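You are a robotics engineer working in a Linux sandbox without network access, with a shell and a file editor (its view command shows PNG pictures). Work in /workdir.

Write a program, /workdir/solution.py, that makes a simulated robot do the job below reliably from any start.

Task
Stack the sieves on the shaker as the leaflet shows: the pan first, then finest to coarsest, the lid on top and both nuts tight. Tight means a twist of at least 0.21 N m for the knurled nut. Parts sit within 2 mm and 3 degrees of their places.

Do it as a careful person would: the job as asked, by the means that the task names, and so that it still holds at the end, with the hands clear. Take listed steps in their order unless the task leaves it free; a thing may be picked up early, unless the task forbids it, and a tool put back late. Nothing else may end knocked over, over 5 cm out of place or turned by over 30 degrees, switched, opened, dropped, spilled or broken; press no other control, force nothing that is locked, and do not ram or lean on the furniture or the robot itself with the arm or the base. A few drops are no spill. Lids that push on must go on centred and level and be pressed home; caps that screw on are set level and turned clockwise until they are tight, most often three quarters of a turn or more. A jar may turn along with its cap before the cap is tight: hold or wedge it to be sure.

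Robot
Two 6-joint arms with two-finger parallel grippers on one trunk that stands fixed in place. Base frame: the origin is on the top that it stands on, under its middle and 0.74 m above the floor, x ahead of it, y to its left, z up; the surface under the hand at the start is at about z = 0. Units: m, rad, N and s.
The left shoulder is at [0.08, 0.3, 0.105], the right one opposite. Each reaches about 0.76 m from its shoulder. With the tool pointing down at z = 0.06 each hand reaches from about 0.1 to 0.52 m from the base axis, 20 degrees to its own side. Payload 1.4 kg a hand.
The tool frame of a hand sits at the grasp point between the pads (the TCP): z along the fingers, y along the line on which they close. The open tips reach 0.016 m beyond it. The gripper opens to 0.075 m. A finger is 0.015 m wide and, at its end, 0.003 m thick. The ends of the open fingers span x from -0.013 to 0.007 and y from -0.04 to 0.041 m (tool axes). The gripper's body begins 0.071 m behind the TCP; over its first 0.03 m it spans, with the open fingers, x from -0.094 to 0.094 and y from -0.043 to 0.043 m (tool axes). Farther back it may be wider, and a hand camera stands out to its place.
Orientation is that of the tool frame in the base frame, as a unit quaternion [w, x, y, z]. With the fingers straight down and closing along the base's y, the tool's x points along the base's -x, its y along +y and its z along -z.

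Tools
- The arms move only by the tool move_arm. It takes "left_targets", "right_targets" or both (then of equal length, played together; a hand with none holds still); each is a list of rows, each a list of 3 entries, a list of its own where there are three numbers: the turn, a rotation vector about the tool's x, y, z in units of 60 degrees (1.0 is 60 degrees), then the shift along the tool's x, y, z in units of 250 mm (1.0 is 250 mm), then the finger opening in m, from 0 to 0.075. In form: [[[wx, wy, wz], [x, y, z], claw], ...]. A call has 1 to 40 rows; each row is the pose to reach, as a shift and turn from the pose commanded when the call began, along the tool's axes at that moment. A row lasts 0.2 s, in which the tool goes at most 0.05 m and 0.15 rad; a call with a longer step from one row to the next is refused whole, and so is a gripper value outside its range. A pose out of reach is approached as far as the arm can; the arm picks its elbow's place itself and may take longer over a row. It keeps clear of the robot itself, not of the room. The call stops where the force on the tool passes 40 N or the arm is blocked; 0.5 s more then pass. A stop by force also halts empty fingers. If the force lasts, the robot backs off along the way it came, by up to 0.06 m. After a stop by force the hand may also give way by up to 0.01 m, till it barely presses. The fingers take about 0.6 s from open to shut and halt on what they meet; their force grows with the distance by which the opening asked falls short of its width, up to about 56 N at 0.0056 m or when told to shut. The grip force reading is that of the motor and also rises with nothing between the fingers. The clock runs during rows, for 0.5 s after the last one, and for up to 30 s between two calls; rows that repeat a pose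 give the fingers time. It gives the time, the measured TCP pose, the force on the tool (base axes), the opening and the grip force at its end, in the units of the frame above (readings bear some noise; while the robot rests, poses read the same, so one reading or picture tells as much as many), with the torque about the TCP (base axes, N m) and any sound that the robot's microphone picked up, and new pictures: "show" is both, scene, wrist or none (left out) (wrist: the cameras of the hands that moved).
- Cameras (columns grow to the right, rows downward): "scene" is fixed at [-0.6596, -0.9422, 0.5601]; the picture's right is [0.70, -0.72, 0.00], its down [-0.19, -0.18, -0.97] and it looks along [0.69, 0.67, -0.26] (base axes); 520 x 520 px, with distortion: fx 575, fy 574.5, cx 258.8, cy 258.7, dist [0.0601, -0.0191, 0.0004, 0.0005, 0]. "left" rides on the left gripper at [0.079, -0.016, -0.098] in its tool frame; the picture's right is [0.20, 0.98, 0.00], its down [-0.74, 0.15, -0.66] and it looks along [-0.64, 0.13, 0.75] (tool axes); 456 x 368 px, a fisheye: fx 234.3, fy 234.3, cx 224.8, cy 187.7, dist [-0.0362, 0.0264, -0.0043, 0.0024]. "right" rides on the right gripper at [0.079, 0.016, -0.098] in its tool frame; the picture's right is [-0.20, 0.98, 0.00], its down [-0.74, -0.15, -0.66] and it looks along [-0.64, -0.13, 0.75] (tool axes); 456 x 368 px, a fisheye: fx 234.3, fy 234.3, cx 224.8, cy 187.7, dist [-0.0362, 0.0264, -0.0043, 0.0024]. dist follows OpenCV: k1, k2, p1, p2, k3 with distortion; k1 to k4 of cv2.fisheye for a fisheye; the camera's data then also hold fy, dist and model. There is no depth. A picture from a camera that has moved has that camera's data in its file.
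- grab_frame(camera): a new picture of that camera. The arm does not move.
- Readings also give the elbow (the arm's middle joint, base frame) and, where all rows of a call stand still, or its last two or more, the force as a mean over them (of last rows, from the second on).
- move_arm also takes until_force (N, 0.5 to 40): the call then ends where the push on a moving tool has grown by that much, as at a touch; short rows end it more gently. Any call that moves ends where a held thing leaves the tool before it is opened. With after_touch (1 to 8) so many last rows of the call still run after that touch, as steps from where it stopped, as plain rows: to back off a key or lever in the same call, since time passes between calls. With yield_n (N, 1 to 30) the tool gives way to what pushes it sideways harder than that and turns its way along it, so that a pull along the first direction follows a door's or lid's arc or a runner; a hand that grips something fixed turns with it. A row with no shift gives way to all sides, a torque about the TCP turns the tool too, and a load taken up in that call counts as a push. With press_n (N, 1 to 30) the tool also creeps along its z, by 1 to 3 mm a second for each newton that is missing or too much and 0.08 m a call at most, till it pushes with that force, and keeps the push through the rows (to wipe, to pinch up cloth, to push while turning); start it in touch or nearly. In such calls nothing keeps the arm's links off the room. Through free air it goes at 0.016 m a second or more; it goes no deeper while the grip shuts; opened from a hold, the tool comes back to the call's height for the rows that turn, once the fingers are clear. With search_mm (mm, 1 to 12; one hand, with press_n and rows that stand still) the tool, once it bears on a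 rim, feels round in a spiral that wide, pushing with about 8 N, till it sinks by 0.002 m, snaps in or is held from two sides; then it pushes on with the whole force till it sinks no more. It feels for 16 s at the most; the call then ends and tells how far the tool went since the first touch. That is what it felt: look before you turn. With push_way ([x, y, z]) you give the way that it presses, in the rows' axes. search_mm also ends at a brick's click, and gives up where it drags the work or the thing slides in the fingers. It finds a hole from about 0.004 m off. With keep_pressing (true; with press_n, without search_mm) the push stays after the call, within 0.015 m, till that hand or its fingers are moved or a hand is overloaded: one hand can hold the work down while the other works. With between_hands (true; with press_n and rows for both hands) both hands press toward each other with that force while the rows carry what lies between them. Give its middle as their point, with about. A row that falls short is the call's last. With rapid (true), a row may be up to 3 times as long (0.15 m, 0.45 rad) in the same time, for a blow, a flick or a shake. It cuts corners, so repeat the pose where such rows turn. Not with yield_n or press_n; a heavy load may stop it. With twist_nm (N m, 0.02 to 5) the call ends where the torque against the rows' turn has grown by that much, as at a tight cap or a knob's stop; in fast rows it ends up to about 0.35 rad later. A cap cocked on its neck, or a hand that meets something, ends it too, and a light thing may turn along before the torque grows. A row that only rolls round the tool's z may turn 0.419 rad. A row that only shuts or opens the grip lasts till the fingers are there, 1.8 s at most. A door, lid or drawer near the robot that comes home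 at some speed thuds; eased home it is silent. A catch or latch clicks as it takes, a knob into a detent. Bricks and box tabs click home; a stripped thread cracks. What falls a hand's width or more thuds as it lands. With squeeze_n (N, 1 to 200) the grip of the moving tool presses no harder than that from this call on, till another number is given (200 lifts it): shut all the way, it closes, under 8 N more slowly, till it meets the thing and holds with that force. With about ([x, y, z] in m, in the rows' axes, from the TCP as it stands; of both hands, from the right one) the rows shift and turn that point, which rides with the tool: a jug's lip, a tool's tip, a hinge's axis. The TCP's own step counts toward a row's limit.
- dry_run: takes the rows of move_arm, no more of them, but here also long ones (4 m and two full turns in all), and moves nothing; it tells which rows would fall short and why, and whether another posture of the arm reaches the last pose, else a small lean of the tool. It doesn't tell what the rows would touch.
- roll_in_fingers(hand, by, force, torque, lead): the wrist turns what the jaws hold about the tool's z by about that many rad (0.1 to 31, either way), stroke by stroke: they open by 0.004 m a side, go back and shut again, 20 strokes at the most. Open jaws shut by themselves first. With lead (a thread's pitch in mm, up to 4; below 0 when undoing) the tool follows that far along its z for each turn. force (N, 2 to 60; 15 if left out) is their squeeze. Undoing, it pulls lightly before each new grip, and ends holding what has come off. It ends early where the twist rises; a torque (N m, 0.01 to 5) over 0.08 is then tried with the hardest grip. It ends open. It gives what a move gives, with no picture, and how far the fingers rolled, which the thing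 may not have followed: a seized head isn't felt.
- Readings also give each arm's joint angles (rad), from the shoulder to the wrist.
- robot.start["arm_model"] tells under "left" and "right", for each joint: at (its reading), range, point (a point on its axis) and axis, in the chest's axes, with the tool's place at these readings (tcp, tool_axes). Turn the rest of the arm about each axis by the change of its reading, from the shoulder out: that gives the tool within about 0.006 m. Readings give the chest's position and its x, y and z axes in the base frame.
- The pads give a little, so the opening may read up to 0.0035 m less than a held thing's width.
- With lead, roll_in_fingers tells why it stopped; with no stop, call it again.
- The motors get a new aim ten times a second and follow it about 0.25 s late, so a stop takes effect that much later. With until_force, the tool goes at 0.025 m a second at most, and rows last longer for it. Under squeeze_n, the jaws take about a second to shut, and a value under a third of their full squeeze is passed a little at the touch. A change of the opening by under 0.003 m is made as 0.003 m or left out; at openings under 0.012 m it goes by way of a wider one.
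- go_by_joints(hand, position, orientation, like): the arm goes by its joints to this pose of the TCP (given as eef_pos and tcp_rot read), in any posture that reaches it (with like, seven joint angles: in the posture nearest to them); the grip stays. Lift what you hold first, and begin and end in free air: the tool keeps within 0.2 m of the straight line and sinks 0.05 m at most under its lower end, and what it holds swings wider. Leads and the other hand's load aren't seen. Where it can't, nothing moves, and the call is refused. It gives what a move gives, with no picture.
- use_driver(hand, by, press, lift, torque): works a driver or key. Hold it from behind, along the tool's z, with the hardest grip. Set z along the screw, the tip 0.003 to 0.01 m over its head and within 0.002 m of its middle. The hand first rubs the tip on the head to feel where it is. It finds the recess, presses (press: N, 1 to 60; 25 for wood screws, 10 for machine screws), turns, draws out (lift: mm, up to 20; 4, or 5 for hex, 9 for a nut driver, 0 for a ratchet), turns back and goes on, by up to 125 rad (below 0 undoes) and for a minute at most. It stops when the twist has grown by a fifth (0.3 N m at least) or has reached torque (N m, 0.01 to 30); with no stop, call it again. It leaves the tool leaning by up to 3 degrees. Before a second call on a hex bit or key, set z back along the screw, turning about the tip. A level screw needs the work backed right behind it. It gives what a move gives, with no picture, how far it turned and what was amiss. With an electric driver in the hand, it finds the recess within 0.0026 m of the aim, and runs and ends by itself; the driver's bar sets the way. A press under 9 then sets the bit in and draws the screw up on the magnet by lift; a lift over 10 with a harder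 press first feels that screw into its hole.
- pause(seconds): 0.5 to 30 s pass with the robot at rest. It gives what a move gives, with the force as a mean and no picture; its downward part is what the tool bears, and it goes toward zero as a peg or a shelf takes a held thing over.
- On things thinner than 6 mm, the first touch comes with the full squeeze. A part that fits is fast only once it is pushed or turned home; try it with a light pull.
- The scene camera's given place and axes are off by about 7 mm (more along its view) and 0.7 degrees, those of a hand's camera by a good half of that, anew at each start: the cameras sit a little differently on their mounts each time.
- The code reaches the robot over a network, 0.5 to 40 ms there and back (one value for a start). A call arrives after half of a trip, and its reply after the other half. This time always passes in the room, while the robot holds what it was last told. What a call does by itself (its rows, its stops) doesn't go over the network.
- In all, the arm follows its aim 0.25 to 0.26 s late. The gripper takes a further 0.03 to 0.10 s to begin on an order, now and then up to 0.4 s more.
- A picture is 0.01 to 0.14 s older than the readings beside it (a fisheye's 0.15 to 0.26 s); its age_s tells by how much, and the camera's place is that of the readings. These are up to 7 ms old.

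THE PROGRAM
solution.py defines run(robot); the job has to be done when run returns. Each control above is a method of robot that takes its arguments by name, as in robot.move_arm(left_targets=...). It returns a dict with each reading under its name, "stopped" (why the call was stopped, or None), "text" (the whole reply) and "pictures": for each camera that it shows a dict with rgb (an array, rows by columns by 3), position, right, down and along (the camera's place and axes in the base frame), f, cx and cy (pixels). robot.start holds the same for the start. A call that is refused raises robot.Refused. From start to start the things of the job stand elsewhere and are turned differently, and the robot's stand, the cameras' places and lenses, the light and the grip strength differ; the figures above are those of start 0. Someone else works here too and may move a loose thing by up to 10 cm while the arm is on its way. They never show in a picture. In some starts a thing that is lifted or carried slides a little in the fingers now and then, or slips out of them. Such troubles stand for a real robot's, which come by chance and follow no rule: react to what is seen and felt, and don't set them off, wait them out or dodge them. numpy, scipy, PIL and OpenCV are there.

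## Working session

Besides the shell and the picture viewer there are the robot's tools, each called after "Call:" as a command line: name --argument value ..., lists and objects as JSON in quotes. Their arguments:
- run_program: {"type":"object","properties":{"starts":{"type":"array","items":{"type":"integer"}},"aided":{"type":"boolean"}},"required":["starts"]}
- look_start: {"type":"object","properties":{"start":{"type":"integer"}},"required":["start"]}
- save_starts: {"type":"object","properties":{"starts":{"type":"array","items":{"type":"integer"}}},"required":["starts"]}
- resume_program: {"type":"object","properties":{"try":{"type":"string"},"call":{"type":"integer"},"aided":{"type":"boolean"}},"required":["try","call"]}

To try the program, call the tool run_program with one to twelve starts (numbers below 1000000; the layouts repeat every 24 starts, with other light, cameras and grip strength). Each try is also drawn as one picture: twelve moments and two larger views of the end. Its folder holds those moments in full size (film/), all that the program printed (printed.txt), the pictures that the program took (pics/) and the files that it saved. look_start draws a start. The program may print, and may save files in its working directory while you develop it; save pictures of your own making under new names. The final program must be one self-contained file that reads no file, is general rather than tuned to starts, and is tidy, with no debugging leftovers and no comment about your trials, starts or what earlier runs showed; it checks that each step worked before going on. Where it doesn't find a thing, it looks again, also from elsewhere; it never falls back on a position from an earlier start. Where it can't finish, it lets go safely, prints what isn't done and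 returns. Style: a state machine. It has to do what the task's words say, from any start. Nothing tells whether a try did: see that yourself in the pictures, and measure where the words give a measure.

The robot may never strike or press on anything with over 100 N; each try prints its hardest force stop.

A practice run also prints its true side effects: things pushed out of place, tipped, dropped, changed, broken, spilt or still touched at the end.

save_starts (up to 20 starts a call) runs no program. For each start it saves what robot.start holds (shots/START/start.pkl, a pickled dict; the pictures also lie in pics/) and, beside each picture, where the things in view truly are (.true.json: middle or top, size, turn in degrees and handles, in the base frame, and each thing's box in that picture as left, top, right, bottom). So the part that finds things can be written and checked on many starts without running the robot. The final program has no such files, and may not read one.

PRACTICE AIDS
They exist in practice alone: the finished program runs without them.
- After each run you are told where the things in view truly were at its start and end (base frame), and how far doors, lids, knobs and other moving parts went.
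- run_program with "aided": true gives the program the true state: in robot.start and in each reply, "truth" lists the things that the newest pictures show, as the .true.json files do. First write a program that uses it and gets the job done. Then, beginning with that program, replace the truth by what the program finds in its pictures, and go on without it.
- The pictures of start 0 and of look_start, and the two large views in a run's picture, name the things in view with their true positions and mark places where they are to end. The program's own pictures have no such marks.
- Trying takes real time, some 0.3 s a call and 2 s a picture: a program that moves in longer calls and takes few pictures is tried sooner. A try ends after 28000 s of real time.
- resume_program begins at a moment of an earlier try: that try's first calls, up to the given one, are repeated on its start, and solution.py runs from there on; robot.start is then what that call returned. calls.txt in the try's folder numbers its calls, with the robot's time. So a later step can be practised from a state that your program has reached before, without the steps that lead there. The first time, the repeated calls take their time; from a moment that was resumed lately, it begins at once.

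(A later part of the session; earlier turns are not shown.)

```bash
cd /workdir; cat dev/src/60_plans.py dev/src/50_arm.py
```

```text
# ------------------------------------------------------------------ how to hold a part

HEADINGS = np.arange(72) * np.pi / 36 - np.pi
LIFT = 0.07  # height over its grasp from which a part on the table is approached, and to which it is raised
HOVER = 0.006  # height over the mouth of its seat at which a part is lined up
ROOMY, CRAMPED = 0.55, 0.25  # ease of a plan that is taken at once, and of one that is not taken at all


@dataclass
class Handling:
    tilts: tuple  # of the fingers; the best comes first
    walls: tuple  # on which side of the part's middle the fingers may close
    opening: float  # of the fingers as they come down
    release: float  # of the fingers as they leave
    width: float  # what the fingers read with the part between them
    squeeze: float
    weight: float
    entry: float  # height over its seat at which the part begins to be guided
    front: float  # how far in front of its seat the straight way in begins


RING_HANDLING = Handling((0.62, 0.78, 0.47, 0.3, 0.1, -0.2), (1, -1), 0.028, 0.018, 0.0026, 200, 1.6, 0.007, 0.07)
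LID_HANDLING = Handling((0.72, 0.84, 0.6, 0.45, 0.2, -0.1), (0,), 0.045, 0.045, 0.0251, 200, 3.1, 0.038, 0.05)
NUT_HANDLING = Handling((0.6, 0.7, 0.47, 0.3, 0.1, -0.2), (0,), 0.048, 0.045, 0.027, 30, 0.5, 0.0145, 0.03)


def handling(name):
    return NUT_HANDLING if name in NUTS else LID_HANDLING if name == 'lid' else RING_HANDLING


def grasp_pose(name, tilt, wall):
    """The tool in the frame of a part, at heading 0: rings are held by the wall, the lid by its knob."""
    if name in RINGS:
        return stance_pose([-0.002 - 0.003 * tilt, wall * 0.050, 0.0305, 0, tilt])
    height, pad = (0.028, (0, 0, 0.008)) if name == 'lid' else (0.0115, (0.001, 0, 0.010))
    return stance_pose([0, 0, height, 0, tilt]) @ shift(-np.array(pad))


def holding(pose, heading, grasp):
    """The tool pose(s) for a grasp of a part at this pose."""
    return pose @ turn(Z, heading - yaw_of(pose)) @ grasp


def seat_in_shaker(name, rod=0):
    if name in RINGS:
        return rise(PAN_SEAT + RING_PITCH * RINGS.index(name))
    return rise(LID_SEAT) @ turn(Z, np.pi / 2) if name == 'lid' else shift([0, rod * ROD_Y, THREAD_START])


def way_in(name):
    """Offsets from its seat, in the shaker's axes, through which a part comes in."""
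    how = handling(name)
    return np.array([(-how.front, 0, how.entry + 0.021), (0, 0, how.entry + 0.021), (0, 0, how.entry + HOVER)])


def way_up(pose):
    """Offsets through which a part is approached and raised, on the table or on the shaker."""
    return np.outer((0, 0.03, LIFT) if pose[2, 3] < 0.03 else (0.012, 0.025, 0.04), UP)


@dataclass
class Plan:
    name: str
    side: str
    grasp: np.ndarray
    heading: float  # of the hand as it takes the part
    place_heading: float
    ease: float  # 1 with ample clearance and room in the joints, 0 with none
    rod: int = 0  # the rod that a nut goes on
    spot: np.ndarray = None  # where on the table the part is put down on the way, to be taken anew


class Planner:
    """Weighs all grasps of one part; idle holds the joints of each arm while the other one works."""

    def __init__(self, world, name, idle, ignore=()):
        self.world, self.name, self.how = world, name, handling(name)
        self.things = world.standing([name, *ignore])
        self.grasps = [(side, tilt, wall) for side in SIDES for tilt in self.how.tilts for wall in self.how.walls]
        self.spaces = {side: Space(world, side, self.things, idle[other(side)], floor=-1) for side in SIDES}

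    def ease(self, side, tools, opening):
        """The least ease along ways of tool poses (way, step, 4, 4)."""
        room = joint_room(self.world.joints_for(side, tools)).min(1)
        ease = np.minimum(room / 0.3, 1)
        able = ease > 0.15
        if able.any():
            clear = self.spaces[side].clearance(tools[able].reshape(-1, 4, 4), opening)
            ease[able] = np.minimum(ease[able], clear.reshape(able.sum(), -1).min(1) / 0.025)
        return ease

    def rate(self, pose, offsets):
        """The ease of each grasp at each heading, for a part at this pose."""
        return np.array([self.ease(side, shift(offsets) @ holding(pose, HEADINGS, grasp_pose(self.name, tilt, wall))[:, None],
                                   self.how.opening) for side, tilt, wall in self.grasps])

    def rate_seat(self, rod):
        shaker = self.things['shaker']
        offsets = np.vstack([way_in(self.name), (0, 0, 0.014), (0, 0, 0.04)]) @ shaker[:3, :3].T
        return self.rate(shaker @ seat_in_shaker(self.name, rod), offsets)

    def pair(self, take, put):
        """For each turn of the part on the way: the best merit, its ease, and its grasp and heading."""
        count = len(HEADINGS)
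        smooth_take, smooth_put = (sum(np.roll(ease.clip(0), k, 1) for k in range(-4, 5)) / 9 for ease in (take, put))
        turned = (np.arange(count)[:, None] + np.arange(count)) % count
        ease = np.minimum(take[:, :, None], put[:, turned])
        odd_tilt = np.array([abs(tilt - self.how.tilts[0]) for _, tilt, _ in self.grasps])
        merit = ease + 0.15 * (smooth_take[:, :, None] + smooth_put[:, turned]) - 0.4 * odd_tilt[:, None, None]
        merit = np.where(ease > CRAMPED, merit, ease - 1).reshape(-1, count)
        best = merit.argmax(0)
        return merit[best, np.arange(count)], ease.reshape(-1, count)[best, np.arange(count)], *np.divmod(best, count)

    def plan(self, pairing, turn_by, **where):
        _, ease, grasp, heading = (column[turn_by] for column in pairing)
        side, tilt, wall = self.grasps[grasp]
        return Plan(self.name, side, grasp_pose(self.name, tilt, wall), HEADINGS[heading],
                    HEADINGS[(heading + turn_by) % len(HEADINGS)], ease, **where)

    def free_spots(self, near):
        """Bare places in the middle of the table, nearest first."""
        spots = grid(np.arange(0.14, 0.43, 0.04), np.arange(-0.4, 0.41, 0.04))
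        spots = spots[np.abs(spots[:, 1] - self.things['shaker'][1, 3]) < 0.45]
        radius = ROD_Y + BUSH_R if self.name == 'lid' else footprint(self.name)
        space = Space(self.world, 'left', self.things, floor=-1)
        space.other = []
        spots = spots[space.gap(np.c_[spots, np.full(len(spots), 0.02)][:, None], radius) > 0.03]
        return spots[np.argsort(length(spots - near))]

    def best(self, rods=(0,)):
        """The best way to get the part to its seat, or else to a spot from where it can get there; None if there is none."""
        pose, shaker = self.world.pose(self.name), self.things['shaker']
        count = len(HEADINGS)
        left_to_turn = wrap(yaw_of(shaker @ seat_in_shaker('lid')) - yaw_of(pose) - (HEADINGS + np.pi), np.pi)
        wrong_turn = 9 * (np.abs(left_to_turn) > np.pi / count) * (self.name == 'lid')
        take, seats, plans = self.rate(pose, way_up(pose)), {rod: self.rate_seat(rod) for rod in rods}, []
        for rod, seat in seats.items():
            pairing = self.pair(take, seat)
            turn_by = (pairing[0] - wrong_turn).argmax()
            plans.append((pairing[0][turn_by] + 0.25, self.plan(pairing, turn_by, rod=rod)))
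        middle = (pose[:2, 3] + shaker[:2, 3]) / 2
        for spot in self.free_spots(middle)[:40] if max(plan.ease for _, plan in plans) < ROOMY else ():
            there = shift([*spot, 0])
            rating = self.rate(there, way_up(there))
            first, second = self.pair(take, rating), self.pair(rating, np.max(list(seats.values()), 0))
            merit = np.minimum(first[0][:, None], second[0]) - wrong_turn[(np.arange(count)[:, None] + np.arange(count)) % count]
            turn_by, then_by = np.unravel_index((merit + 0.01 * (first[0][:, None] + second[0])).argmax(), merit.shape)
            plan = self.plan(first, turn_by, spot=spot)
            plan.ease = min(plan.ease, second[1][then_by])
            plans.append((merit[turn_by, then_by], plan))
            if plan.ease > 0.8:
                break
        plan = max(plans, key=lambda entry: entry[0])[1]
        return plan if plan.ease > CRAMPED else None

    def aside(self, held):
        """A plan to put down the part that is held by another plan; None if there is no room."""
        for spot in self.free_spots(self.world.pose(self.name)[:2, 3]):
            there = shift([*spot, 0])
            ease = self.ease(held.side, shift(way_up(there)) @ holding(there, HEADINGS, held.grasp)[:, None], self.how.opening)
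            if ease.max() > ROOMY:
                best = (ease - 0.1 * np.abs(HEADINGS - bearing(held.side, spot))).argmax()
                return Plan(self.name, held.side, held.grasp, held.heading, HEADINGS[best], ease[best], spot=spot)
        return None

    def strokes(self):
        """The longest clockwise stroke with which a hand can turn a nut on its rod; None if there is none."""
        rating = self.rate(self.world.pose(self.name), np.outer((-0.006, 0.03), UP))
        odd_tilt = np.array([abs(tilt - self.how.tilts[0]) for _, tilt, _ in self.grasps])
        for steps in range(18, 5, -2):
            ease = np.min([np.roll(rating, k, 1) for k in range(steps + 1)], 0)
            smooth = np.mean([np.roll(ease.clip(0), k, 1) for k in range(-3, 4)], 0)
            merit = np.where(ease > 0.5, ease + smooth - 0.4 * odd_tilt[:, None], -1)
            grasp, first = np.unravel_index(merit.argmax(), merit.shape)
            if merit[grasp, first] > 0:
                side, tilt, _ = self.grasps[grasp]
                pose = stance_pose([0, 0, 0.011, 0, tilt]) @ shift([0.001, 0, -0.008])
                return Plan(self.name, side, pose, HEADINGS[first], HEADINGS[first] - steps * np.pi / 36, ease[grasp, first])
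        return None


# ------------------------------------------------------------------ moving a soft arm

STIFFNESS = np.array([80, 80, 80, 10, 10, 10])  # of the joints, N m per rad
DROOP = np.radians([0, 0.1, 0.18, 0.15, 0, 0.07])  # how far the joints of a bare arm rest from their command
SHAKE = np.array([1, 1, -1, 1, -1, 1])  # joints shaken with these signs keep the hand nearly still


class Setback(Exception):
    """A step did not go as planned; the state machine decides how to go on."""


def read_joints(reply, side):
    angles, sign = reply[side + '_joint angles'], SIDES[side]
    return np.array([-sign * angles[0], angles[1], angles[3], angles[4], sign * (angles[5] - np.pi / 2), sign * angles[6]])


def read_pose(reply, side):
    pose = shift(reply[side + '_eef_pos'])
    pose[:3, :3] = Rotation.from_quat(np.roll(reply[side + '_tcp_rot'], -1)).as_matrix()
    return pose


class Arm:
    """Moves one arm to true tool poses, making up for the friction and the sag of its joints."""

    def __init__(self, robot, world, side):
        self.robot, self.world, self.side = robot, world, side
        self.reply = robot.start
        self.opening = 0.075
        self.squeeze = 200
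        self.droop = DROOP
        self.weight, self.weight_at = 0.0, np.zeros(3)  # of the load, and where in the tool frame it hangs
        self.command = self.joints  # joint angles that the motors aim at
        self.anchored = False  # whether that is known exactly

    @property
    def joints(self):
        return self.world.joints[self.side]

    @property
    def tool(self):
        return self.world.tool(self.side)

    @property
    def gap(self):
        return self.reply[self.side + '_finger_gap']

    @property
    def stick(self):
        """How far each joint trails its command through friction."""
        return np.radians([0.45, 0.9 + 0.65 * np.sin(self.joints[1]), 1.15, 1.1, 0.8, 0.75])

    def sag(self, q):
        """How far each joint gives way to gravity."""
        heights = carry(forward(self.side, q + 1e-6 * np.eye(7, 6, -1)), [self.weight_at])[:, 0, 2]
        return self.droop - self.weight * (heights[1:] - heights[0]) / 1e-6 / STIFFNESS

    def take_in(self, reply):
        self.reply = reply
        for side in SIDES:
            self.world.arm_moved(side, read_joints(reply, side))

    def anchor(self):
        """Make the motors aim at a known pose, at which the arm stays as it is."""
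        self.command, self.anchored = self.joints - self.sag(self.joints), False
        pose = forward(self.side, self.command)
        with suppress(self.robot.Refused):
            self.take_in(self.robot.go_by_joints(
                hand=self.side, position=pose[:3, 3].tolist(), like=list(self.reply[self.side + '_joint angles']),
                orientation=np.roll(Rotation.from_matrix(pose[:3, :3]).as_quat(), 1).tolist()))
            self.anchored = True

    def play(self, commands, **options):
        """Send joint commands, one for each row; returns why the arm stopped, or None."""
        if not np.isfinite(commands).all():
            raise Setback('a pose is out of reach')
        steps = [self.command]
        for command in np.clip(commands, JOINT_LOW + 0.003, JOINT_HIGH - 0.003):
            step = step_between(forward(self.side, steps[-1]), forward(self.side, command))
            count = int(max(length(step[:3]) / 0.046, length(step[3:]) / 0.14)) + 1
            steps.extend(np.linspace(steps[-1], command, count + 1)[1:])
        for first in range(1, len(steps), 40):
            chunk = np.array(steps[first:first + 40])
            moves = inverse(forward(self.side, self.command)) @ forward(self.side, chunk)
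            rows = [[(step[3:] / (np.pi / 3)).tolist(), (step[:3] / 0.25).tolist(), float(self.opening)]
                    for step in step_between(np.eye(4), moves)]
            self.take_in(self.robot.move_arm(**{self.side + '_targets': rows}, squeeze_n=self.squeeze, **options))
            self.command = chunk[-1]
            if self.reply['stopped']:
                self.command, self.anchored = backward(self.side, read_pose(self.reply, self.side)), False
                return self.reply['stopped']
            if 'out of reach' in self.reply['text']:
                self.command, self.anchored = self.joints, False
                raise Setback('the arm fell short')
        return None

    def grip(self, opening, squeeze=200):
        self.opening, self.squeeze = opening, squeeze
        self.play([self.command])

    def lead(self, tools, speed):
        """Commands that pass through closely spaced tool poses, leading each joint by its friction."""
        path = np.vstack([self.joints, self.world.joints_for(self.side, tools)[1:]])
        if not np.isfinite(path).all():
            raise Setback('a pose is out of reach')
        poses = forward(self.side, path)
        steps = step_between(poses[:-1], poses[1:])
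        way = np.r_[0, np.cumsum(np.maximum(length(steps[:, :3]), 0.25 * length(steps[:, 3:])) + 1e-9)]
        pace = np.minimum(1, 0.4 * np.arange(1, int(way[-1] / (0.2 * speed)) + 4))
        pace = np.minimum(pace, pace[::-1])
        marks = np.cumsum(pace) / pace.sum() * way[-1]
        stick, last, commands = self.stick, self.joints, []
        lead = np.clip((self.command + self.sag(last) - last) / stick, -1, 1)
        for q in np.stack([np.interp(marks, way, column) for column in path.T], 1):
            lead, last = np.clip(lead + 4 * (q - last) / stick, -1, 1), q
            commands.append(q + 0.8 * lead * stick - self.sag(q))
        return commands

    def swing(self, tools, opening, **options):
        """Set the fingers, then follow tool poses briskly; returns why the arm stopped, or None."""
        self.opening, self.squeeze = opening, 200
        return self.play([self.command] + self.lead(tools, 0.165), **options)

    def sweep(self, tools, speed):
        """Follow tool poses through free air, and come to rest."""
        commands = self.lead(tools, speed)
        if self.play(commands + commands[-1:] * 2):
            raise Setback(self.reply['stopped'])
        miss = step_between(self.tool, tools[-1])
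        if length(miss[:3]) > 0.03 or length(miss[3:]) > 0.15:
            self.anchored = False
            raise Setback('the arm did not get where it was sent')

    def move(self, tool, speed=0.08):
        self.sweep(blend(self.tool, tool, 12), speed)

    def travel(self, stances):
        self.droop = DROOP
        self.sweep(stance_pose(np.vstack([np.linspace(a, b, 20) for a, b in zip(stances, stances[1:])])), 0.15)
        if not self.anchored:
            self.anchor()

    def ease(self, tools, swings=9, force=1.6):
        """Creep through tool poses, shaking the joints free of their friction, and let the shake die away."""
        path = self.world.joints_for(self.side, np.reshape(tools, (-1, 4, 4)))
        sizes = np.r_[np.full(len(path) - 1, 1.3), np.linspace(force if len(path) == 1 else 1.3, 0.65, swings)]
        centres = np.vstack([path] + [path[-1]] * (swings - 1)) - self.sag(path[-1])
        commands = centres + (sizes * (-1) ** np.arange(len(sizes)))[:, None] * SHAKE * self.stick
        if self.play(np.vstack([np.repeat(commands, 2, 0), centres[-1], centres[-1]])):
            raise Setback(self.reply['stopped'])
        return self.joints - path[-1]

    def settle(self, tool, tries=1):
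        """Come to rest at a pose in free air, and learn how the joints droop there."""
        for _ in range(tries):
            self.droop = np.clip(self.droop + 0.8 * self.ease(tool), -0.04, 0.04)
            miss = step_between(self.tool, tool)
            if length(miss[:2]) < 0.001 and abs(miss[2]) < 0.002:
                break

    def unload(self, tool):
        """Stay at a pose, and let what is under the held part take over its weight and a little more."""
        self.weight = -0.5
        self.ease(tool, 4, 1.3)

    def shoulder_angle(self, pose, depth):
        """The turn of the shoulder that lowers a pose by this much."""
        shoulder = link_frames(self.side, self.joints)[0]
        return depth / np.cross(pose[:3, 3] - shoulder[:3, 3], shoulder[:3, Y])[Z]

    def dipped(self, pose, depth):
        shoulder = link_frames(self.side, self.joints)[0]
        return shoulder @ turn(Y, self.shoulder_angle(pose, depth)) @ inverse(shoulder) @ pose

    def dip(self, depth):
        """Lower the hand by the shoulder alone, while friction holds the other joints still."""
        step = np.eye(6)[1] * (self.shoulder_angle(self.tool, depth) + self.stick[1])
        if self.play(self.command + np.outer((0.4, 0.6, 0.8, 1, 1), step)):
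            raise Setback(self.reply['stopped'])
```

```bash
cd /workdir; sed -n 1,280p dev/src/70_job.py
```

```text
# ------------------------------------------------------------------ the job

EVERYTHING = PARTS + ['shaker']
SIGHTS = [(0.3, -1.0), (0.36, -0.3), (0.34, 0.45), (0.2, 0.8)]  # distance from an arm's base, and bearing outward
MORE_SIGHTS = [(0.2, -1.2), (0.2, -0.5), (0.45, -0.8), (0.48, -0.3), (0.45, 0.2), (0.3, -1.45), (0.33, 0.95), (0.2, 0.2)]
SLID = np.array([0.003, 0.001, 0.003, 0.02, 0.08, 0.02])  # how a part may have shifted in the fingers
LET_GO = np.array([0.0015, 0.0015, 0.0015, 0.025, 0.025, 0.015])  # how it may have shifted as they opened
SEATED = np.array([0.001, 0.001, 0.0004, 0.003, 0.003, 1])  # how much play it has in its seat
PROBES = (0, -0.0025, 0.0025, -0.005, 0.005)  # how far ahead of its seat a part is aimed at each try
ON_THREAD = np.array([0.0002, 0.0002, 0.0006, 0, 0, 0])  # how far a nut may be from where its turns should have brought it
NEARLY_DOWN = 0.0012  # gap over the lid to which a nut is run down
LIGHT_GRIP = 0.0255  # an opening a little narrower than a nut
TIGHT_TWIST, MOST_TWIST = 0.34, 0.42  # N m; the first is what counts as tight, with a margin for the friction of the joints
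MOST_SETBACKS, MOST_TRIES, MOST_STROKES = 20, 8, 120


def sight(side, distance, outward):
    return arm_base(side)[:2] + distance * np.array([np.cos(outward), SIDES[side] * np.sin(outward)])


def vantage(side, point):
    """The stance from which an arm has a good view of a point on the table."""
    heading = bearing(side, point)
    out = np.clip(length(point - arm_base(side)[:2]) - 0.08, 0.17, 0.42)
    height, tilt = (np.interp(out, (0.17, 0.22, 0.42), values) for values in ((0.15, 0.17, 0.19), (0.06, 0.35, 0.5)))
    return np.r_[arm_base(side)[:2] + out * np.array([np.cos(heading), np.sin(heading)]), height, heading, tilt]


def way_ahead(tool):
    """The level direction in which a hand points."""
    return turn(Z, stance_of(tool)[3])[:3, X]


class Job:
    """The state machine: each state does one step, checks it and returns the next state."""

    def __init__(self, robot):
        self.robot = robot
        self.world = World({side: read_joints(robot.start, side) for side in SIDES})
        self.eyes = Eyes(robot, self.world)
        self.arms = {side: Arm(robot, self.world, side) for side in SIDES}
        self.arm = self.arms['left']  # the one at work
        self.parked = set()
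        self.plan = None
        self.seated = {}  # part: the rod that it is on, or 0
        self.down, self.tight = set(), set()  # the nuts that are run down to the lid, and those that are tight
        self.strokes = dict.fromkeys(NUTS, 0)
        self.tries = dict.fromkeys(PARTS, 0)  # how often a part was gone for
        self.misses = 0  # how often the held part did not get into its seat
        self.setbacks = 0
        self.given_up = False

    def run(self):
        state = self.wake
        while state and self.setbacks < MOST_SETBACKS + 4:
            try:
                state = state()
            except (Setback, self.robot.Refused) as trouble:
                print(f'Setback in {state.__name__}: {trouble}.')
                self.setbacks += 1
                self.given_up |= self.setbacks >= MOST_SETBACKS
                state = self.recover
        self.report()

    def report(self):
        undone = [f'the {name} is not in its place' for name in PARTS if name not in self.seated]
        undone += [f'the {name} is not tight' for name in NUTS if name not in self.tight]
        print('Not done: ' + '; '.join(undone) + '.' if undone else 'The sieves are stacked, and the lid is clamped.')

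    # -------------------------------------------------------------- looking and getting about

    def look(self, wanted=()):
        return self.eyes.look(self.arm.side, self.arm.gap, wanted)

    def watch(self, name, spread):
        """Measure a part, allowing for more and more of a shift; returns whether it was seen."""
        for scale in (0, 1, 3) if name in self.world.holder else (1, 3):
            self.world.loosen(name, scale * spread)
            if name in self.look():
                return True
        return False

    def space(self, side):
        return Space(self.world, side, self.world.standing())

    def planner(self, name, ignore=()):
        idle = {side: self.world.joints[side] if side in self.parked else backward(side, stance_pose(self.berth(side)))
                for side in SIDES}
        return Planner(self.world, name, idle, ignore)

    def is_clear(self, side, tool, margin):
        return self.space(side).clearance(tool[None], self.arms[side].opening)[0] > margin

    def go(self, stance):
        arm = self.arm
        load = [(name, self.world.in_tool(name)) for name in self.world.holder]
        route = self.space(arm.side).route(stance_of(arm.tool), stance, max(arm.gap, arm.opening), *load)
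        if route is None:
            raise Setback('there is no clear way')
        self.parked.discard(arm.side)
        arm.travel(route)

    def berth(self, side):
        """Where an arm waits, out of the other one's way."""
        space = Space(self.world, side, self.world.standing())
        space.other = []
        stances = np.array([vantage(side, sight(side, 0.2, outward)) for outward in (0.8, 0.6, 0.4, 0.2, 0)])
        return stances[space.clearance(stance_pose(stances), 0.075).clip(max=0.025).argmax()]

    def park(self, side):
        if side not in self.parked:
            self.arm = self.arms[side]
            self.go(self.berth(side))
            self.parked.add(side)
            self.look(EVERYTHING)

    def use(self, side):
        self.park(other(side))
        self.arm = self.arms[side]
        return self.arm

    def look_round(self, sights, wanted):
        """Look at one (side, point) after the other until all wanted things are found."""
        for side, point in sights:
            if not self.eyes.lost & set(wanted):
                break
            if self.is_clear(side, stance_pose(vantage(side, point)), 0.02):
                self.use(side).opening = 0.075 if self.arms[side].opening > 0.07 else 0.02
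                self.go(vantage(side, point))
                self.look(EVERYTHING)

    # -------------------------------------------------------------- measuring a part against its place

    def is_still_at(self, planned, within):
        """Whether the part that is gone for is seen where it was, with room for the hand."""
        plan = self.plan
        if plan.name not in self.look(EVERYTHING):
            self.eyes.lost.add(plan.name)
            return False
        pose = self.world.pose(plan.name)
        moved = step_between(planned, pose)
        tools = shift(way_up(pose)) @ holding(pose, plan.heading, plan.grasp)
        return (length(moved[:3]) < within and (plan.name != 'lid' or abs(wrap(moved[5], np.pi)) < 0.12)
                and self.planner(plan.name).ease(plan.side, tools[None], handling(plan.name).opening)[0] > CRAMPED / 2)

    def target(self):
        """The pose at which the plan is to leave its part."""
        plan = self.plan
        if plan.spot is not None:
            return shift([*plan.spot, 0])
        return self.world.pose('shaker') @ seat_in_shaker(plan.name, plan.rod)

    def tool_at(self, offset):
        """The tool pose that brings the held part to an offset (in the shaker's axes) from its target."""
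        plan = self.plan
        target = shift(self.world.pose('shaker')[:3, :3] @ offset) @ self.target()
        grasp = inverse(self.world.in_tool(plan.name))
        spin = wrap(plan.place_heading - stance_of(target @ grasp)[3])
        if plan.name == 'lid' and plan.spot is None:
            spin = np.pi * round(spin / np.pi)
        return target @ turn(Z, spin) @ grasp

    def misfit(self, pose):
        """How far the part at this pose is beside its target and above it, and how much it leans."""
        off = inverse(self.target()) @ pose
        aside = length(off[:2, 3])
        if self.plan.name == 'lid':
            aside = length(np.abs(carry(off, [(ROD_Y, 0, 0), (-ROD_Y, 0, 0)])[:, :2]) - (ROD_Y, 0)).max()
        return aside, off[2, 3], lean_of(off)

    def is_home(self, slack):
        """A part that has missed its seat stands high and aslant."""
        aside, above, lean = self.misfit(self.world.pose(self.plan.name))
        if self.plan.name in NUTS:
            return aside < 0.005 * slack and above < 0.005 * slack and lean < 0.25
        return aside < 0.004 * slack and abs(above) < 0.002 * slack and lean < 0.035 * slack

    def is_gripping(self):
        return self.arm.opening == 0 and abs(self.arm.gap - handling(self.plan.name).width) < 0.002 + 0.1 * self.arm.gap

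    def check_load(self):
        """Measure how the part lies in the fingers; returns whether it was seen to lie as the plan has it."""
        name = self.plan.name
        if not self.is_gripping():
            raise Setback(f'the {name} is not in the fingers')
        self.world.allow_slide(name)
        if not self.watch(name, SLID):
            return False
        grasp = inverse(self.world.in_tool(name))
        slid = step_between(holding(np.eye(4), stance_of(grasp)[3], self.plan.grasp), grasp)
        return length(slid[3:]) < 0.25 and abs(slid[2]) < (0.007 if name in NUTS else 0.013)

    # -------------------------------------------------------------- states: finding the things

    def wake(self):
        for side, arm in self.arms.items():
            self.eyes.look(side, arm.gap, EVERYTHING, self.robot.start['pictures'][side])
            arm.anchor()
        return self.draw_back

    def draw_back(self):
        """Bring both hands in towards the robot, with the fingers narrow where they start close to the rods."""
        for side, self.arm in self.arms.items():
            if not self.is_clear(side, self.arm.tool, 0.03):
                self.arm.grip(0.02)
            self.go(vantage(side, sight(side, 0.2, 0)))
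            self.arm.grip(0.075)
            self.look(EVERYTHING)
        return self.survey

    def survey(self):
        self.look_round([(side, sight(side, *place)) for places in (SIGHTS, MORE_SIGHTS) for side in SIDES for place in places],
                        EVERYTHING)
        return self.choose

    def find(self):
        """Look for the missing things, first where they were last seen."""
        wanted = ['shaker'] if 'shaker' in self.eyes.lost else self.next_parts()
        places = [self.world.pose(name)[:2, 3] for name in wanted + UNNAMED if name in self.world.known]
        sights = [(side, place + step) for place in places for side in SIDES for step in ((0, 0), (-0.08, 0.05), (0.08, -0.05))
                  if length(place - arm_base(side)[:2]) < 0.55]
        sights += [(side, sight(side, *place)) for side in SIDES for place in SIGHTS + MORE_SIGHTS]
        self.look_round(sights, wanted)
        if set(wanted) <= self.eyes.lost:
            print(f'The {wanted[0]} is nowhere to be seen.')
            return self.finish
        return self.choose

    def next_parts(self):
        waiting = [name for name in PARTS if name not in self.seated]
        return waiting if set(waiting) <= set(NUTS) else waiting[:1]

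    def choose(self):
        """Decide on the next part and on how to take it."""
        if self.given_up:
            return self.finish
        if not self.next_parts():
            return self.next_nut
        seen = [name for name in self.next_parts() if name not in self.eyes.lost]
        if not seen or 'shaker' in self.eyes.lost:
            return self.find
        rods = [rod for rod in (1, -1) if rod not in self.seated.values()] if seen[0] in NUTS else [0]
        plans = [self.planner(name).best(rods) for name in seen if self.tries[name] < MOST_TRIES]
        self.plan = max(filter(None, plans), key=lambda plan: plan.ease - 0.3 * (plan.spot is not None), default=None)
        if self.plan is None:
            print(f'The {seen[0]} cannot be brought to its place.')
            return self.finish
        self.tries[self.plan.name] += 1
        return self.approach

    # -------------------------------------------------------------- states: moving one part

    def approach(self):
        """Go over the part and make sure that it is still there."""
        plan, arm = self.plan, self.use(self.plan.side)
        arm.opening = handling(plan.name).opening
        planned = self.world.pose(plan.name)
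        self.go(stance_of(shift(way_up(planned)[-1]) @ holding(planned, plan.heading, plan.grasp)))
        return self.take if self.is_still_at(planned, 0.012) else self.choose

    def take(self):
        plan, arm, how = self.plan, self.arm, handling(self.plan.name)
        planned = self.world.pose(plan.name)
        above = rise(0.025) @ holding(planned, plan.heading, plan.grasp)
        arm.move(above)
        arm.settle(above)
        if not self.is_still_at(planned, 0.008):
            return self.retreat
        arm.ease(blend(arm.tool, holding(self.world.pose(plan.name), plan.heading, plan.grasp), 5), 4)
        arm.grip(0, how.squeeze)
        if not self.is_gripping():
            raise Setback(f'the fingers missed the {plan.name}')
        shove = 0.0004 + 0.02 * footprint(plan.name)
        self.world.attach(plan.name, arm.side, [shove, 0.002, shove, 0.01, 0.01, 0.02], inverse(plan.grasp)[Y, 3])
        arm.weight_at = carry(self.world.in_tool(plan.name), [0.012 * UP])[0]
        self.eyes.fixed.discard(plan.name)
        self.misses = 0
        return self.lift

    def lift(self):
```

```bash
cd /workdir; sed -n 280,545p dev/src/70_job.py; cat dev/src/40_space.py
```

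```text
    def lift(self):
        """Raise the part straight up, clear of the table or of the seat that it missed."""
        name = self.plan.name
        pose, shaker = self.world.pose(name), self.world.pose('shaker')
        self.arm.weight = handling(name).weight
        height = LIFT
        if length(pose[:2, 3] - shaker[:2, 3]) < 0.09:
            height = seat_in_shaker(name)[2, 3] + way_in(name)[1, 2]
        if height > pose[2, 3] + 0.004:
            self.arm.move(rise(height - pose[2, 3]) @ self.arm.tool)
        return self.carry if self.is_fit_to_seat() else self.put_aside

    def is_fit_to_seat(self):
        """A part that lies badly in the fingers is taken anew, but not for ever."""
        lies_well = self.check_load() or self.tries[self.plan.name] > MOST_TRIES / 2
        return lies_well and self.misses < len(PROBES) and not self.given_up

    def put_aside(self):
        """Choose a spot on the table for the held part."""
        if self.plan.spot is None:
            plan = self.planner(self.plan.name).aside(self.plan)
            if plan is None:
                self.misses = 0
                return self.bring_over
            self.plan = plan
        return self.carry

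    def carry(self):
        if self.plan.spot is not None:
            self.go(stance_of(self.tool_at(LIFT * UP)))
            return self.set_down
        if self.misfit(self.world.pose(self.plan.name))[0] > 0.015:
            front = way_in(self.plan.name)[0]
            self.go(stance_of(self.tool_at(front)))
            if not self.is_fit_to_seat():
                return self.put_aside
            self.arm.move(self.tool_at(front), 0.05)
            self.arm.settle(self.tool_at(front))
        return self.bring_over

    def bring_over(self):
        over = self.tool_at(way_in(self.plan.name)[1])
        if length(step_between(self.arm.tool, over)[3:]) > 0.2:
            self.go(stance_of(over))
        self.arm.move(over, 0.05)
        return self.line_up

    def set_down(self):
        self.check_load()
        self.arm.move(self.tool_at(0.015 * UP))
        self.check_load()
        self.arm.ease(blend(self.arm.tool, self.tool_at(0 * UP), 5), 2)
        self.arm.unload(self.tool_at(0 * UP))
        return self.let_go

    def line_up(self):
        """Hold the part just over its seat, and correct until the camera finds that it will dip in centred."""
        arm, name, entry = self.arm, self.plan.name, handling(self.plan.name).entry
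        probe = PROBES[self.misses % len(PROBES)] * way_ahead(arm.tool)
        self.check_load()
        for round_ in range(6):
            hover = arm.dipped(shift(probe) @ self.tool_at(entry * UP), -HOVER)
            if length(step_between(arm.tool, hover)[:3]) > 0.006:
                arm.move(hover)
            arm.settle(hover, tries=2)
            self.check_load()
            pose = shift(-probe) @ self.world.pose(name)
            aside, _, lean = self.misfit(arm.dipped(pose, self.misfit(pose)[1] - entry))
            if aside < 0.0009 + 0.0003 * round_ and lean < (0.1 if name in NUTS else 0.025 + 0.004 * round_):
                return self.lower
        raise Setback(f'the {name} could not be lined up')

    def lower(self):
        """Dip the part into the mouth of its seat and shake it down, in stages so that a catch is noticed early."""
        arm, name = self.arm, self.plan.name
        arm.dip(self.misfit(self.world.pose(name))[1] - handling(name).entry + 0.003)
        for height in (0.024, 0) if name == 'lid' else (0,):
            goal = self.tool_at(height * UP)
            arm.ease(blend(arm.tool, goal, int(length(goal[:3, 3] - arm.tool[:3, 3]) / 0.003) + 2), 2)
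            if arm.tool[2, 3] - goal[2, 3] > 0.009:
                break
        arm.unload(goal)
        self.check_load()
        if self.is_home(slack=1.5):
            return self.centre if name in RINGS else self.let_go
        self.misses += 1
        return self.lift

    def centre(self):
        """A ring has some play in its seat, so shift it until it is on the shaker's axis."""
        arm, name, aim = self.arm, self.plan.name, np.zeros(3)
        for _ in range(3):
            off = (self.world.pose(name) - self.target())[:2, 3]
            if length(off) < 0.0008:
                break
            aim[:2] -= off
            arm.weight = RING_HANDLING.weight
            arm.ease(shift(aim) @ self.tool_at(0.001 * UP), 4, 1.3)
            arm.unload(shift(aim) @ self.tool_at(0 * UP))
            self.check_load()
        return self.let_go

    def let_go(self):
        """Open the fingers and rise clear."""
        arm, plan = self.arm, self.plan
        self.world.detach(plan.name, [0] * 6)
        arm.grip(handling(plan.name).release)
        arm.weight = 0
        here = arm.tool
        arm.ease(blend(here, rise(0.012) @ here, 3), 2)
        arm.move(rise(0.04 if plan.spot is None else LIFT) @ here)
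        return self.inspect

    def inspect(self):
        """Look whether the part has stayed where it was left, if need be also from farther back."""
        arm, name = self.arm, self.plan.name
        self.eyes.fixed.add(name)
        seen = self.watch(name, LET_GO)
        back = shift(0.01 * UP - 0.03 * way_ahead(arm.tool)) @ arm.tool
        if not seen and self.is_clear(arm.side, back, 0.01):
            arm.move(back)
            seen = name in self.look()
        if seen and self.plan.spot is None and self.is_home(slack=1):
            self.seat(name, self.plan.rod)
        else:
            self.eyes.fixed.discard(name)
            if not seen:
                self.eyes.lost.add(name)
        return self.choose

    def seat(self, name, rod):
        print(f'The {name} is in its place.')
        self.seated[name] = rod

        def in_seat(state):
            return inverse(self.world.pose('shaker', state) @ seat_in_shaker(name, rod)) @ self.world.pose(name, state)

        self.world.observe(in_seat, turn(Z, yaw_of(in_seat(None))), np.diag(SEATED ** -2))

    # -------------------------------------------------------------- states: the nuts

    def thread_left(self, name):
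        """How far a nut is above the lid."""
        return (inverse(self.world.pose('shaker')) @ self.world.pose(name))[2, 3] - LID_SEAT - BUSH_TOP

    def stroke(self, opening, **options):
        """Turn the nut clockwise, and swing the open fingers back; returns the angle and the twist that it met."""
        plan, arm = self.plan, self.arm
        axis = shift(self.world.pose(plan.name)[:3, 3])
        self.strokes[plan.name] += 1
        start = stance_of(arm.tool)[3]
        stop = arm.swing(holding(axis, np.linspace(start, plan.place_heading, 15), plan.grasp), opening, **options)
        if stop and 'torque' not in stop:
            raise Setback(stop)
        if abs(arm.gap - NUT_HANDLING.width) > 0.004:
            raise Setback(f'the fingers missed the {plan.name}')
        end, twist = stance_of(arm.tool)[3], MOST_TWIST if stop else arm.reply[arm.side + '_ft_torque'][Z]
        if arm.swing(holding(axis, np.linspace(end, plan.heading, 15), plan.grasp), NUT_HANDLING.release):
            raise Setback(arm.reply['stopped'])
        if not arm.anchored:
            arm.anchor()
        return start - end, twist

    def next_nut(self):
        """Both nuts are run down before either is tightened, since one alone would lever the lid up."""
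        waiting = [name for name in NUTS if name not in self.down] or [name for name in NUTS if name not in self.tight]
        if not waiting:
            return self.review
        self.plan = self.planner(waiting[0], RINGS + ['lid']).strokes()
        if self.plan is None or self.strokes[waiting[0]] > MOST_STROKES:
            print(f'The {waiting[0]} cannot be turned home.')
            return self.finish
        return self.reach_nut

    def reach_nut(self):
        plan, arm = self.plan, self.use(self.plan.side)
        arm.opening = NUT_HANDLING.release
        self.go(stance_of(rise(0.025) @ holding(self.world.pose(plan.name), plan.heading, plan.grasp)))
        self.watch(plan.name, ON_THREAD)
        arm.ease(blend(arm.tool, holding(self.world.pose(plan.name), plan.heading, plan.grasp), 5), 4)
        return self.tighten if plan.name in self.down else self.run_down

    def run_down(self):
        """Spin the nut with a light grip for up to a turn, and look how far it has come."""
        name, turned = self.plan.name, 0
        while turned < 2 * np.pi and self.thread_left(name) > NEARLY_DOWN:
            angle, _ = self.stroke(LIGHT_GRIP)
            self.world.part(name)[Z] -= THREAD_PITCH * angle / (2 * np.pi)
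            turned += angle
        self.watch(name, ON_THREAD)
        if self.thread_left(name) > NEARLY_DOWN + 0.0003:
            return self.run_down if self.strokes[name] <= MOST_STROKES else self.leave_nut
        self.down.add(name)
        return self.tighten if self.down == set(NUTS) else self.leave_nut

    def tighten(self):
        """Turn with the hardest grip until the nut has withstood the twist twice; if it gave, the other one is tried again."""
        name, withstood = self.plan.name, 0
        while withstood < 2 and self.strokes[name] <= MOST_STROKES:
            if self.stroke(0, twist_nm=MOST_TWIST)[1] > TIGHT_TWIST:
                withstood += 1
            else:
                withstood = 0
                self.tight.clear()
        if withstood == 2:
            self.tight.add(name)
        return self.leave_nut

    def leave_nut(self):
        self.arm.move(rise(0.04) @ self.arm.tool)
        self.watch(self.plan.name, ON_THREAD)
        return self.next_nut

    def review(self):
        """Look whether the lid is level and both nuts bear on it."""
        for name in NUTS:
            self.world.loosen(name, ON_THREAD)
        if self.watch('lid', LET_GO):
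            off = inverse(self.world.pose('shaker')) @ self.world.pose('lid')
            if abs(off[2, 3] - LID_SEAT) > 0.002 or lean_of(off) > np.radians(3):
                del self.seated['lid']
            self.tight = {name for name in self.tight if self.thread_left(name) < 0.002}
        return self.finish

    # -------------------------------------------------------------- states: setbacks and the end

    def recover(self):
        """Find out what the hand holds after a setback."""
        arm = self.arm
        if not arm.anchored:
            arm.anchor()
        for name in list(self.world.holder):
            if self.is_gripping():
                self.misses += 2
                return self.lift
            self.world.detach(name, [0.01] * 6)
            self.eyes.lost.add(name)
            arm.weight = 0
        if self.plan and arm.opening < handling(self.plan.name).width:
            arm.grip(handling(self.plan.name).opening)
        return self.retreat

    def retreat(self):
        """Get the empty hand clear of what it is close to."""
        arm = self.arm
        higher = rise(0.04) @ arm.tool
        here, there = self.space(arm.side).clearance(np.array([arm.tool, higher]), arm.opening)
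        if here < 0.025 and there > here:
            arm.move(higher)
        self.look(EVERYTHING)
        return self.choose

    def finish(self):
        self.given_up = True
        for side in SIDES:
            self.park(side)
        return None


def run(robot):
    Job(robot).run()
# ------------------------------------------------------------------ keeping clear

FINGER_BALLS = np.array(  # x, y from the pad, z, radius
    [(x, 0.001, 0.012, 0.004) for x in (-0.009, 0.003)]
    + [(x, 0.002, 0.001, 0.006) for x in (-0.013, 0.002)]
    + [(x, 0.004, -0.014, 0.008) for x in (-0.022, -0.011, 0.001)]
    + [(x, 0.008, -0.032, 0.011) for x in (-0.040, -0.021, -0.002)]
    + [(x, 0.012, -0.055, 0.014) for x in (-0.070, -0.048, -0.026, -0.005)])
BODY_BALLS = np.array(
    [(x, y, -0.081, 0.017) for x in (-0.078, -0.054, -0.030, -0.006) for y in (-0.028, 0, 0.028)]
    + [(-0.044, 0, z, 0.04) for z in (-0.11, -0.14, -0.17)]
    + [(x, 0, -0.105 - (0.08 - x) * 0.3, 0.012) for x in (0.01, 0.03, 0.05)])
LINK_BALLS = (np.array([(0, 0, z, 0.04) for z in np.linspace(0.05, UPPER_ARM, 5)]),
              np.array([(x, 0, FOREARM[1], 0.037) for x in np.linspace(0, FOREARM[0], 6)]),
              np.array([(0, 0, -0.037, 0.04), (0.045, 0, -0.06, 0.038), (0.076, 0, -WRIST_DROP, 0.035)]))
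# Upright cylinders (x, y, radius, bottom, top) round the mast and the arms' bases: as they are, and as the robot shuns them.
BODY = [(-0.01, 0, 0.06, 0, 1)] + [(0.06, y * sign, 0.045, 0, top) for sign in (1, -1)
                                   for y, top in ((0.3, 0.14), (0.24, 0.005), (0.36, 0.005))]
SHUNNED = [(0.011, 0, 0.04, 0, 0.085)] + [(0.06, y * sign, radius, 0, top) for sign in (1, -1)
                                          for y, radius, top in ((0.3, 0.072, 0.112), (0.216, 0.042, 0.055), (0.384, 0.042, 0.055))]


def post_gap(posts, points):
    """The distance of points from the nearest of some upright cylinders."""
    x, y, z = np.moveaxis(points.astype(np.float32), -1, 0)
    near = np.full_like(x, 9)
    for px, py, radius, bottom, top in np.float32(posts):
        aside, above = np.hypot(x - px, y - py) - radius, np.maximum(z - top, bottom - z)
        inside = np.minimum(np.maximum(aside, above), 0)
        near = np.minimum(near, np.hypot(np.maximum(aside, 0), np.maximum(above, 0)) + inside)
    return near


def hand_balls(side, opening):
    finger = FINGER_BALLS + [0, opening / 2, 0, 0]
    camera = [*camera_mount(side)[:3, 3] + [0.002, 0, -0.003], 0.019]
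    return np.vstack([finger, finger * [1, -1, 1, 1], BODY_BALLS, camera])


def arm_balls(side, q):
    """A coarse cover of a whole arm in the base frame."""
    sets = LINK_BALLS + (np.array([(-0.02, 0, -0.03, 0.06), (-0.02, 0, -0.11, 0.08), (0.08, 0, -0.1, 0.03)]),)
    return np.vstack([np.c_[carry(frame, balls[:, :3]), balls[:, 3]] for frame, balls in zip(link_frames(side, q), sets)])


def part_balls(name):
    if name in NUTS:
        return np.array([[0, 0, 0.009, 0.014]])
    angles = np.arange(24) * np.pi / 12
    levels = (0.008,) if name == 'lid' else (0.008, 0.026)
    balls = [(0.045 * np.cos(a), 0.045 * np.sin(a), z, 0.008) for a in angles for z in levels]
    if name == 'lid':
        balls += [(x, 0, 0.014, 0.013) for x in (-ROD_Y, ROD_Y)]
    return np.array(balls)


class Space:
    """What one arm has to keep clear of, given the poses of the things and the other arm's joints."""

    def __init__(self, world, side, poses, other_joints=None, floor=0.04):
        self.world, self.side = world, side
        self.floor = floor  # things may have been moved, so the arms travel above them all
        self.shaker = poses.get('shaker')
        self.posts = list(BODY)
        for name, pose in poses.items():
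            for x, y, radius, bottom, top in solids(name):
                foot = carry(pose, [(x, y, 0)])[0]
                slant = radius * np.sin(lean_of(pose))
                self.posts.append((foot[0], foot[1], radius, foot[2] + bottom - slant, foot[2] + top + slant))
        joints = world.joints[other(side)] if other_joints is None else other_joints
        self.other = arm_balls(other(side), joints) + [0, 0, 0, 0.02]
        # Nothing is known of the room beyond the parts, so the arm stays inside a fence round them.
        self.fence_rows = np.linspace(-0.8, 0.8, 81)
        self.fence_x = np.max([np.full(81, 0.51)] + [x + 0.085 - (np.abs(self.fence_rows - y) - 0.1).clip(0)
                                                     for x, y in world.sites], 0)
        self.fence_y = 0.5 if self.shaker is None else max(self.shaker[1, 3] + 0.66, 0.45)

    def gap(self, centres, radii):
        """Least clearance of balls (..., n, 3) from the surroundings."""
        x, y, z = np.moveaxis(centres.astype(np.float32), -1, 0)
        ahead = np.interp(y, self.fence_rows, self.fence_x) + 0.35 * z - x
        near = np.min([self.fence_y - y, 0.94 * ahead, z - self.floor, post_gap(self.posts, centres)], 0)
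        if self.shaker is not None:
            local = carry(inverse(self.shaker), centres)
            for half_x, half_y, top in ((PLATE_X, PLATE_Y, PLATE_TOP), (0.069, 0.096, 0.03)):
                out = np.stack([np.abs(local[..., 0]) - half_x, np.abs(local[..., 1]) - half_y, z - top], -1)
                near = np.minimum(near, length(np.maximum(out, 0)) + np.minimum(out.max(-1), 0))
        for bx, by, bz, radius in self.other:
            near = np.minimum(near, np.sqrt((x - bx) ** 2 + (y - by) ** 2 + (z - bz) ** 2) - radius)
        return (near - radii).min(-1)

    def clearance(self, tools, opening, load=None):
        """Least clearance at each tool pose; -1 where the arm cannot take it. load is (name, pose in the tool)."""
        q = self.world.joints_for(self.side, tools)
        able = joint_room(q) > 0.04
        result = np.full(len(tools), -1.0)
        if not able.any():
            return result
        frames = link_frames(self.side, q[able])
        links = [carry(frame, balls[:, :3]) for frame, balls in zip(frames, LINK_BALLS)]
        balls = hand_balls(self.side, opening)
        body = (post_gap(SHUNNED, carry(frames[-1], balls[:, :3])) - balls[:, 3]).min(1)
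        if load is not None:
            held = part_balls(load[0])
            balls = np.vstack([balls, np.c_[carry(load[1], held[:, :3]), held[:, 3]]])
        own = (length(carry(frames[-1], balls[:, :3])[:, :, None] - links[0][:, None]) - balls[:, 3, None]).min((1, 2)) - 0.046
        radii = np.concatenate([balls[:, 3], LINK_BALLS[1][:, 3], LINK_BALLS[2][:, 3]])
        room = self.gap(np.concatenate([carry(tools[able], balls[:, :3])] + links[1:], 1), radii)
        result[able] = np.min([body, own, room], 0)
        return result

    def route(self, start, goal, opening, load=None):
        """Stances on a short way from start to goal with as much clearance as can be had, or None."""
        rng = np.random.default_rng(0)
        ends = np.array([start, goal])
        ends_free = self.clearance(stance_pose(ends), opening, load)

        def advance(origin, aim):
            """The farthest stance on the straight way to the aim that can be got to; near the ends less room will do."""
            stances = np.linspace(origin, aim, int(stride(origin, aim) / 0.008) + 2)
            need = np.minimum((ends_free.clip(0) - 0.002 + 0.2 * stride(stances[:, None], ends)).min(1), margin)
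            if ends_free[0] < 0:
                need[stride(stances, start) < 0.03] = ends_free[0] - 0.002
            blocked = np.flatnonzero(self.clearance(stance_pose(stances[1:]), opening, load) < need[1:])
            return aim if not len(blocked) else stances[blocked[0] - 1] if blocked[0] > 1 else origin

        def grow(tree, aim):
            branch = min(tree, key=lambda stances: stride(stances[-1], aim))
            tree.append(branch + [advance(branch[-1], aim)])
            return tree[-1][-1]

        for margin in (0.025, 0.014, 0.005):
            if advance(start, goal) is goal:
                return ends
            trees = [[start]], [[goal]]
            for round_ in range(300):
                aim = start + rng.uniform(-0.2, 1.2, 5).clip(0, 1) * (goal - start)
                aim += rng.normal(0, (0.08, 0.08, 0.06, 0.35, 0.06 if load else 0.2)) * min(0.4 + round_ / 60, 1.6)
                tip = grow(trees[round_ % 2], aim)
                if grow(trees[1 - round_ % 2], tip) is tip:
                    return shortened(trees[0][-1] + trees[1][-1][::-1], lambda a, b: advance(a, b) is b)
        return None


def stride(first, second):
    """The distance between stances."""
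    return length((first - second) * (1, 1, 1, 0.12, 0.15))


def shortened(stances, is_free):
    """A route with its corners cut, first from the one end and then from the other."""
    for _ in range(2):
        points = [stances[0]] + [point for a, b in zip(stances, stances[1:]) for point in np.linspace(a, b, 5)[1:]]
        stances, here = points[:1], 0
        while here < len(points) - 1:
            here = next(k for k in range(len(points) - 1, here, -1) if k == here + 1 or is_free(points[here], points[k]))
            stances.append(points[here])
        stances.reverse()
    return np.array(stances)
```

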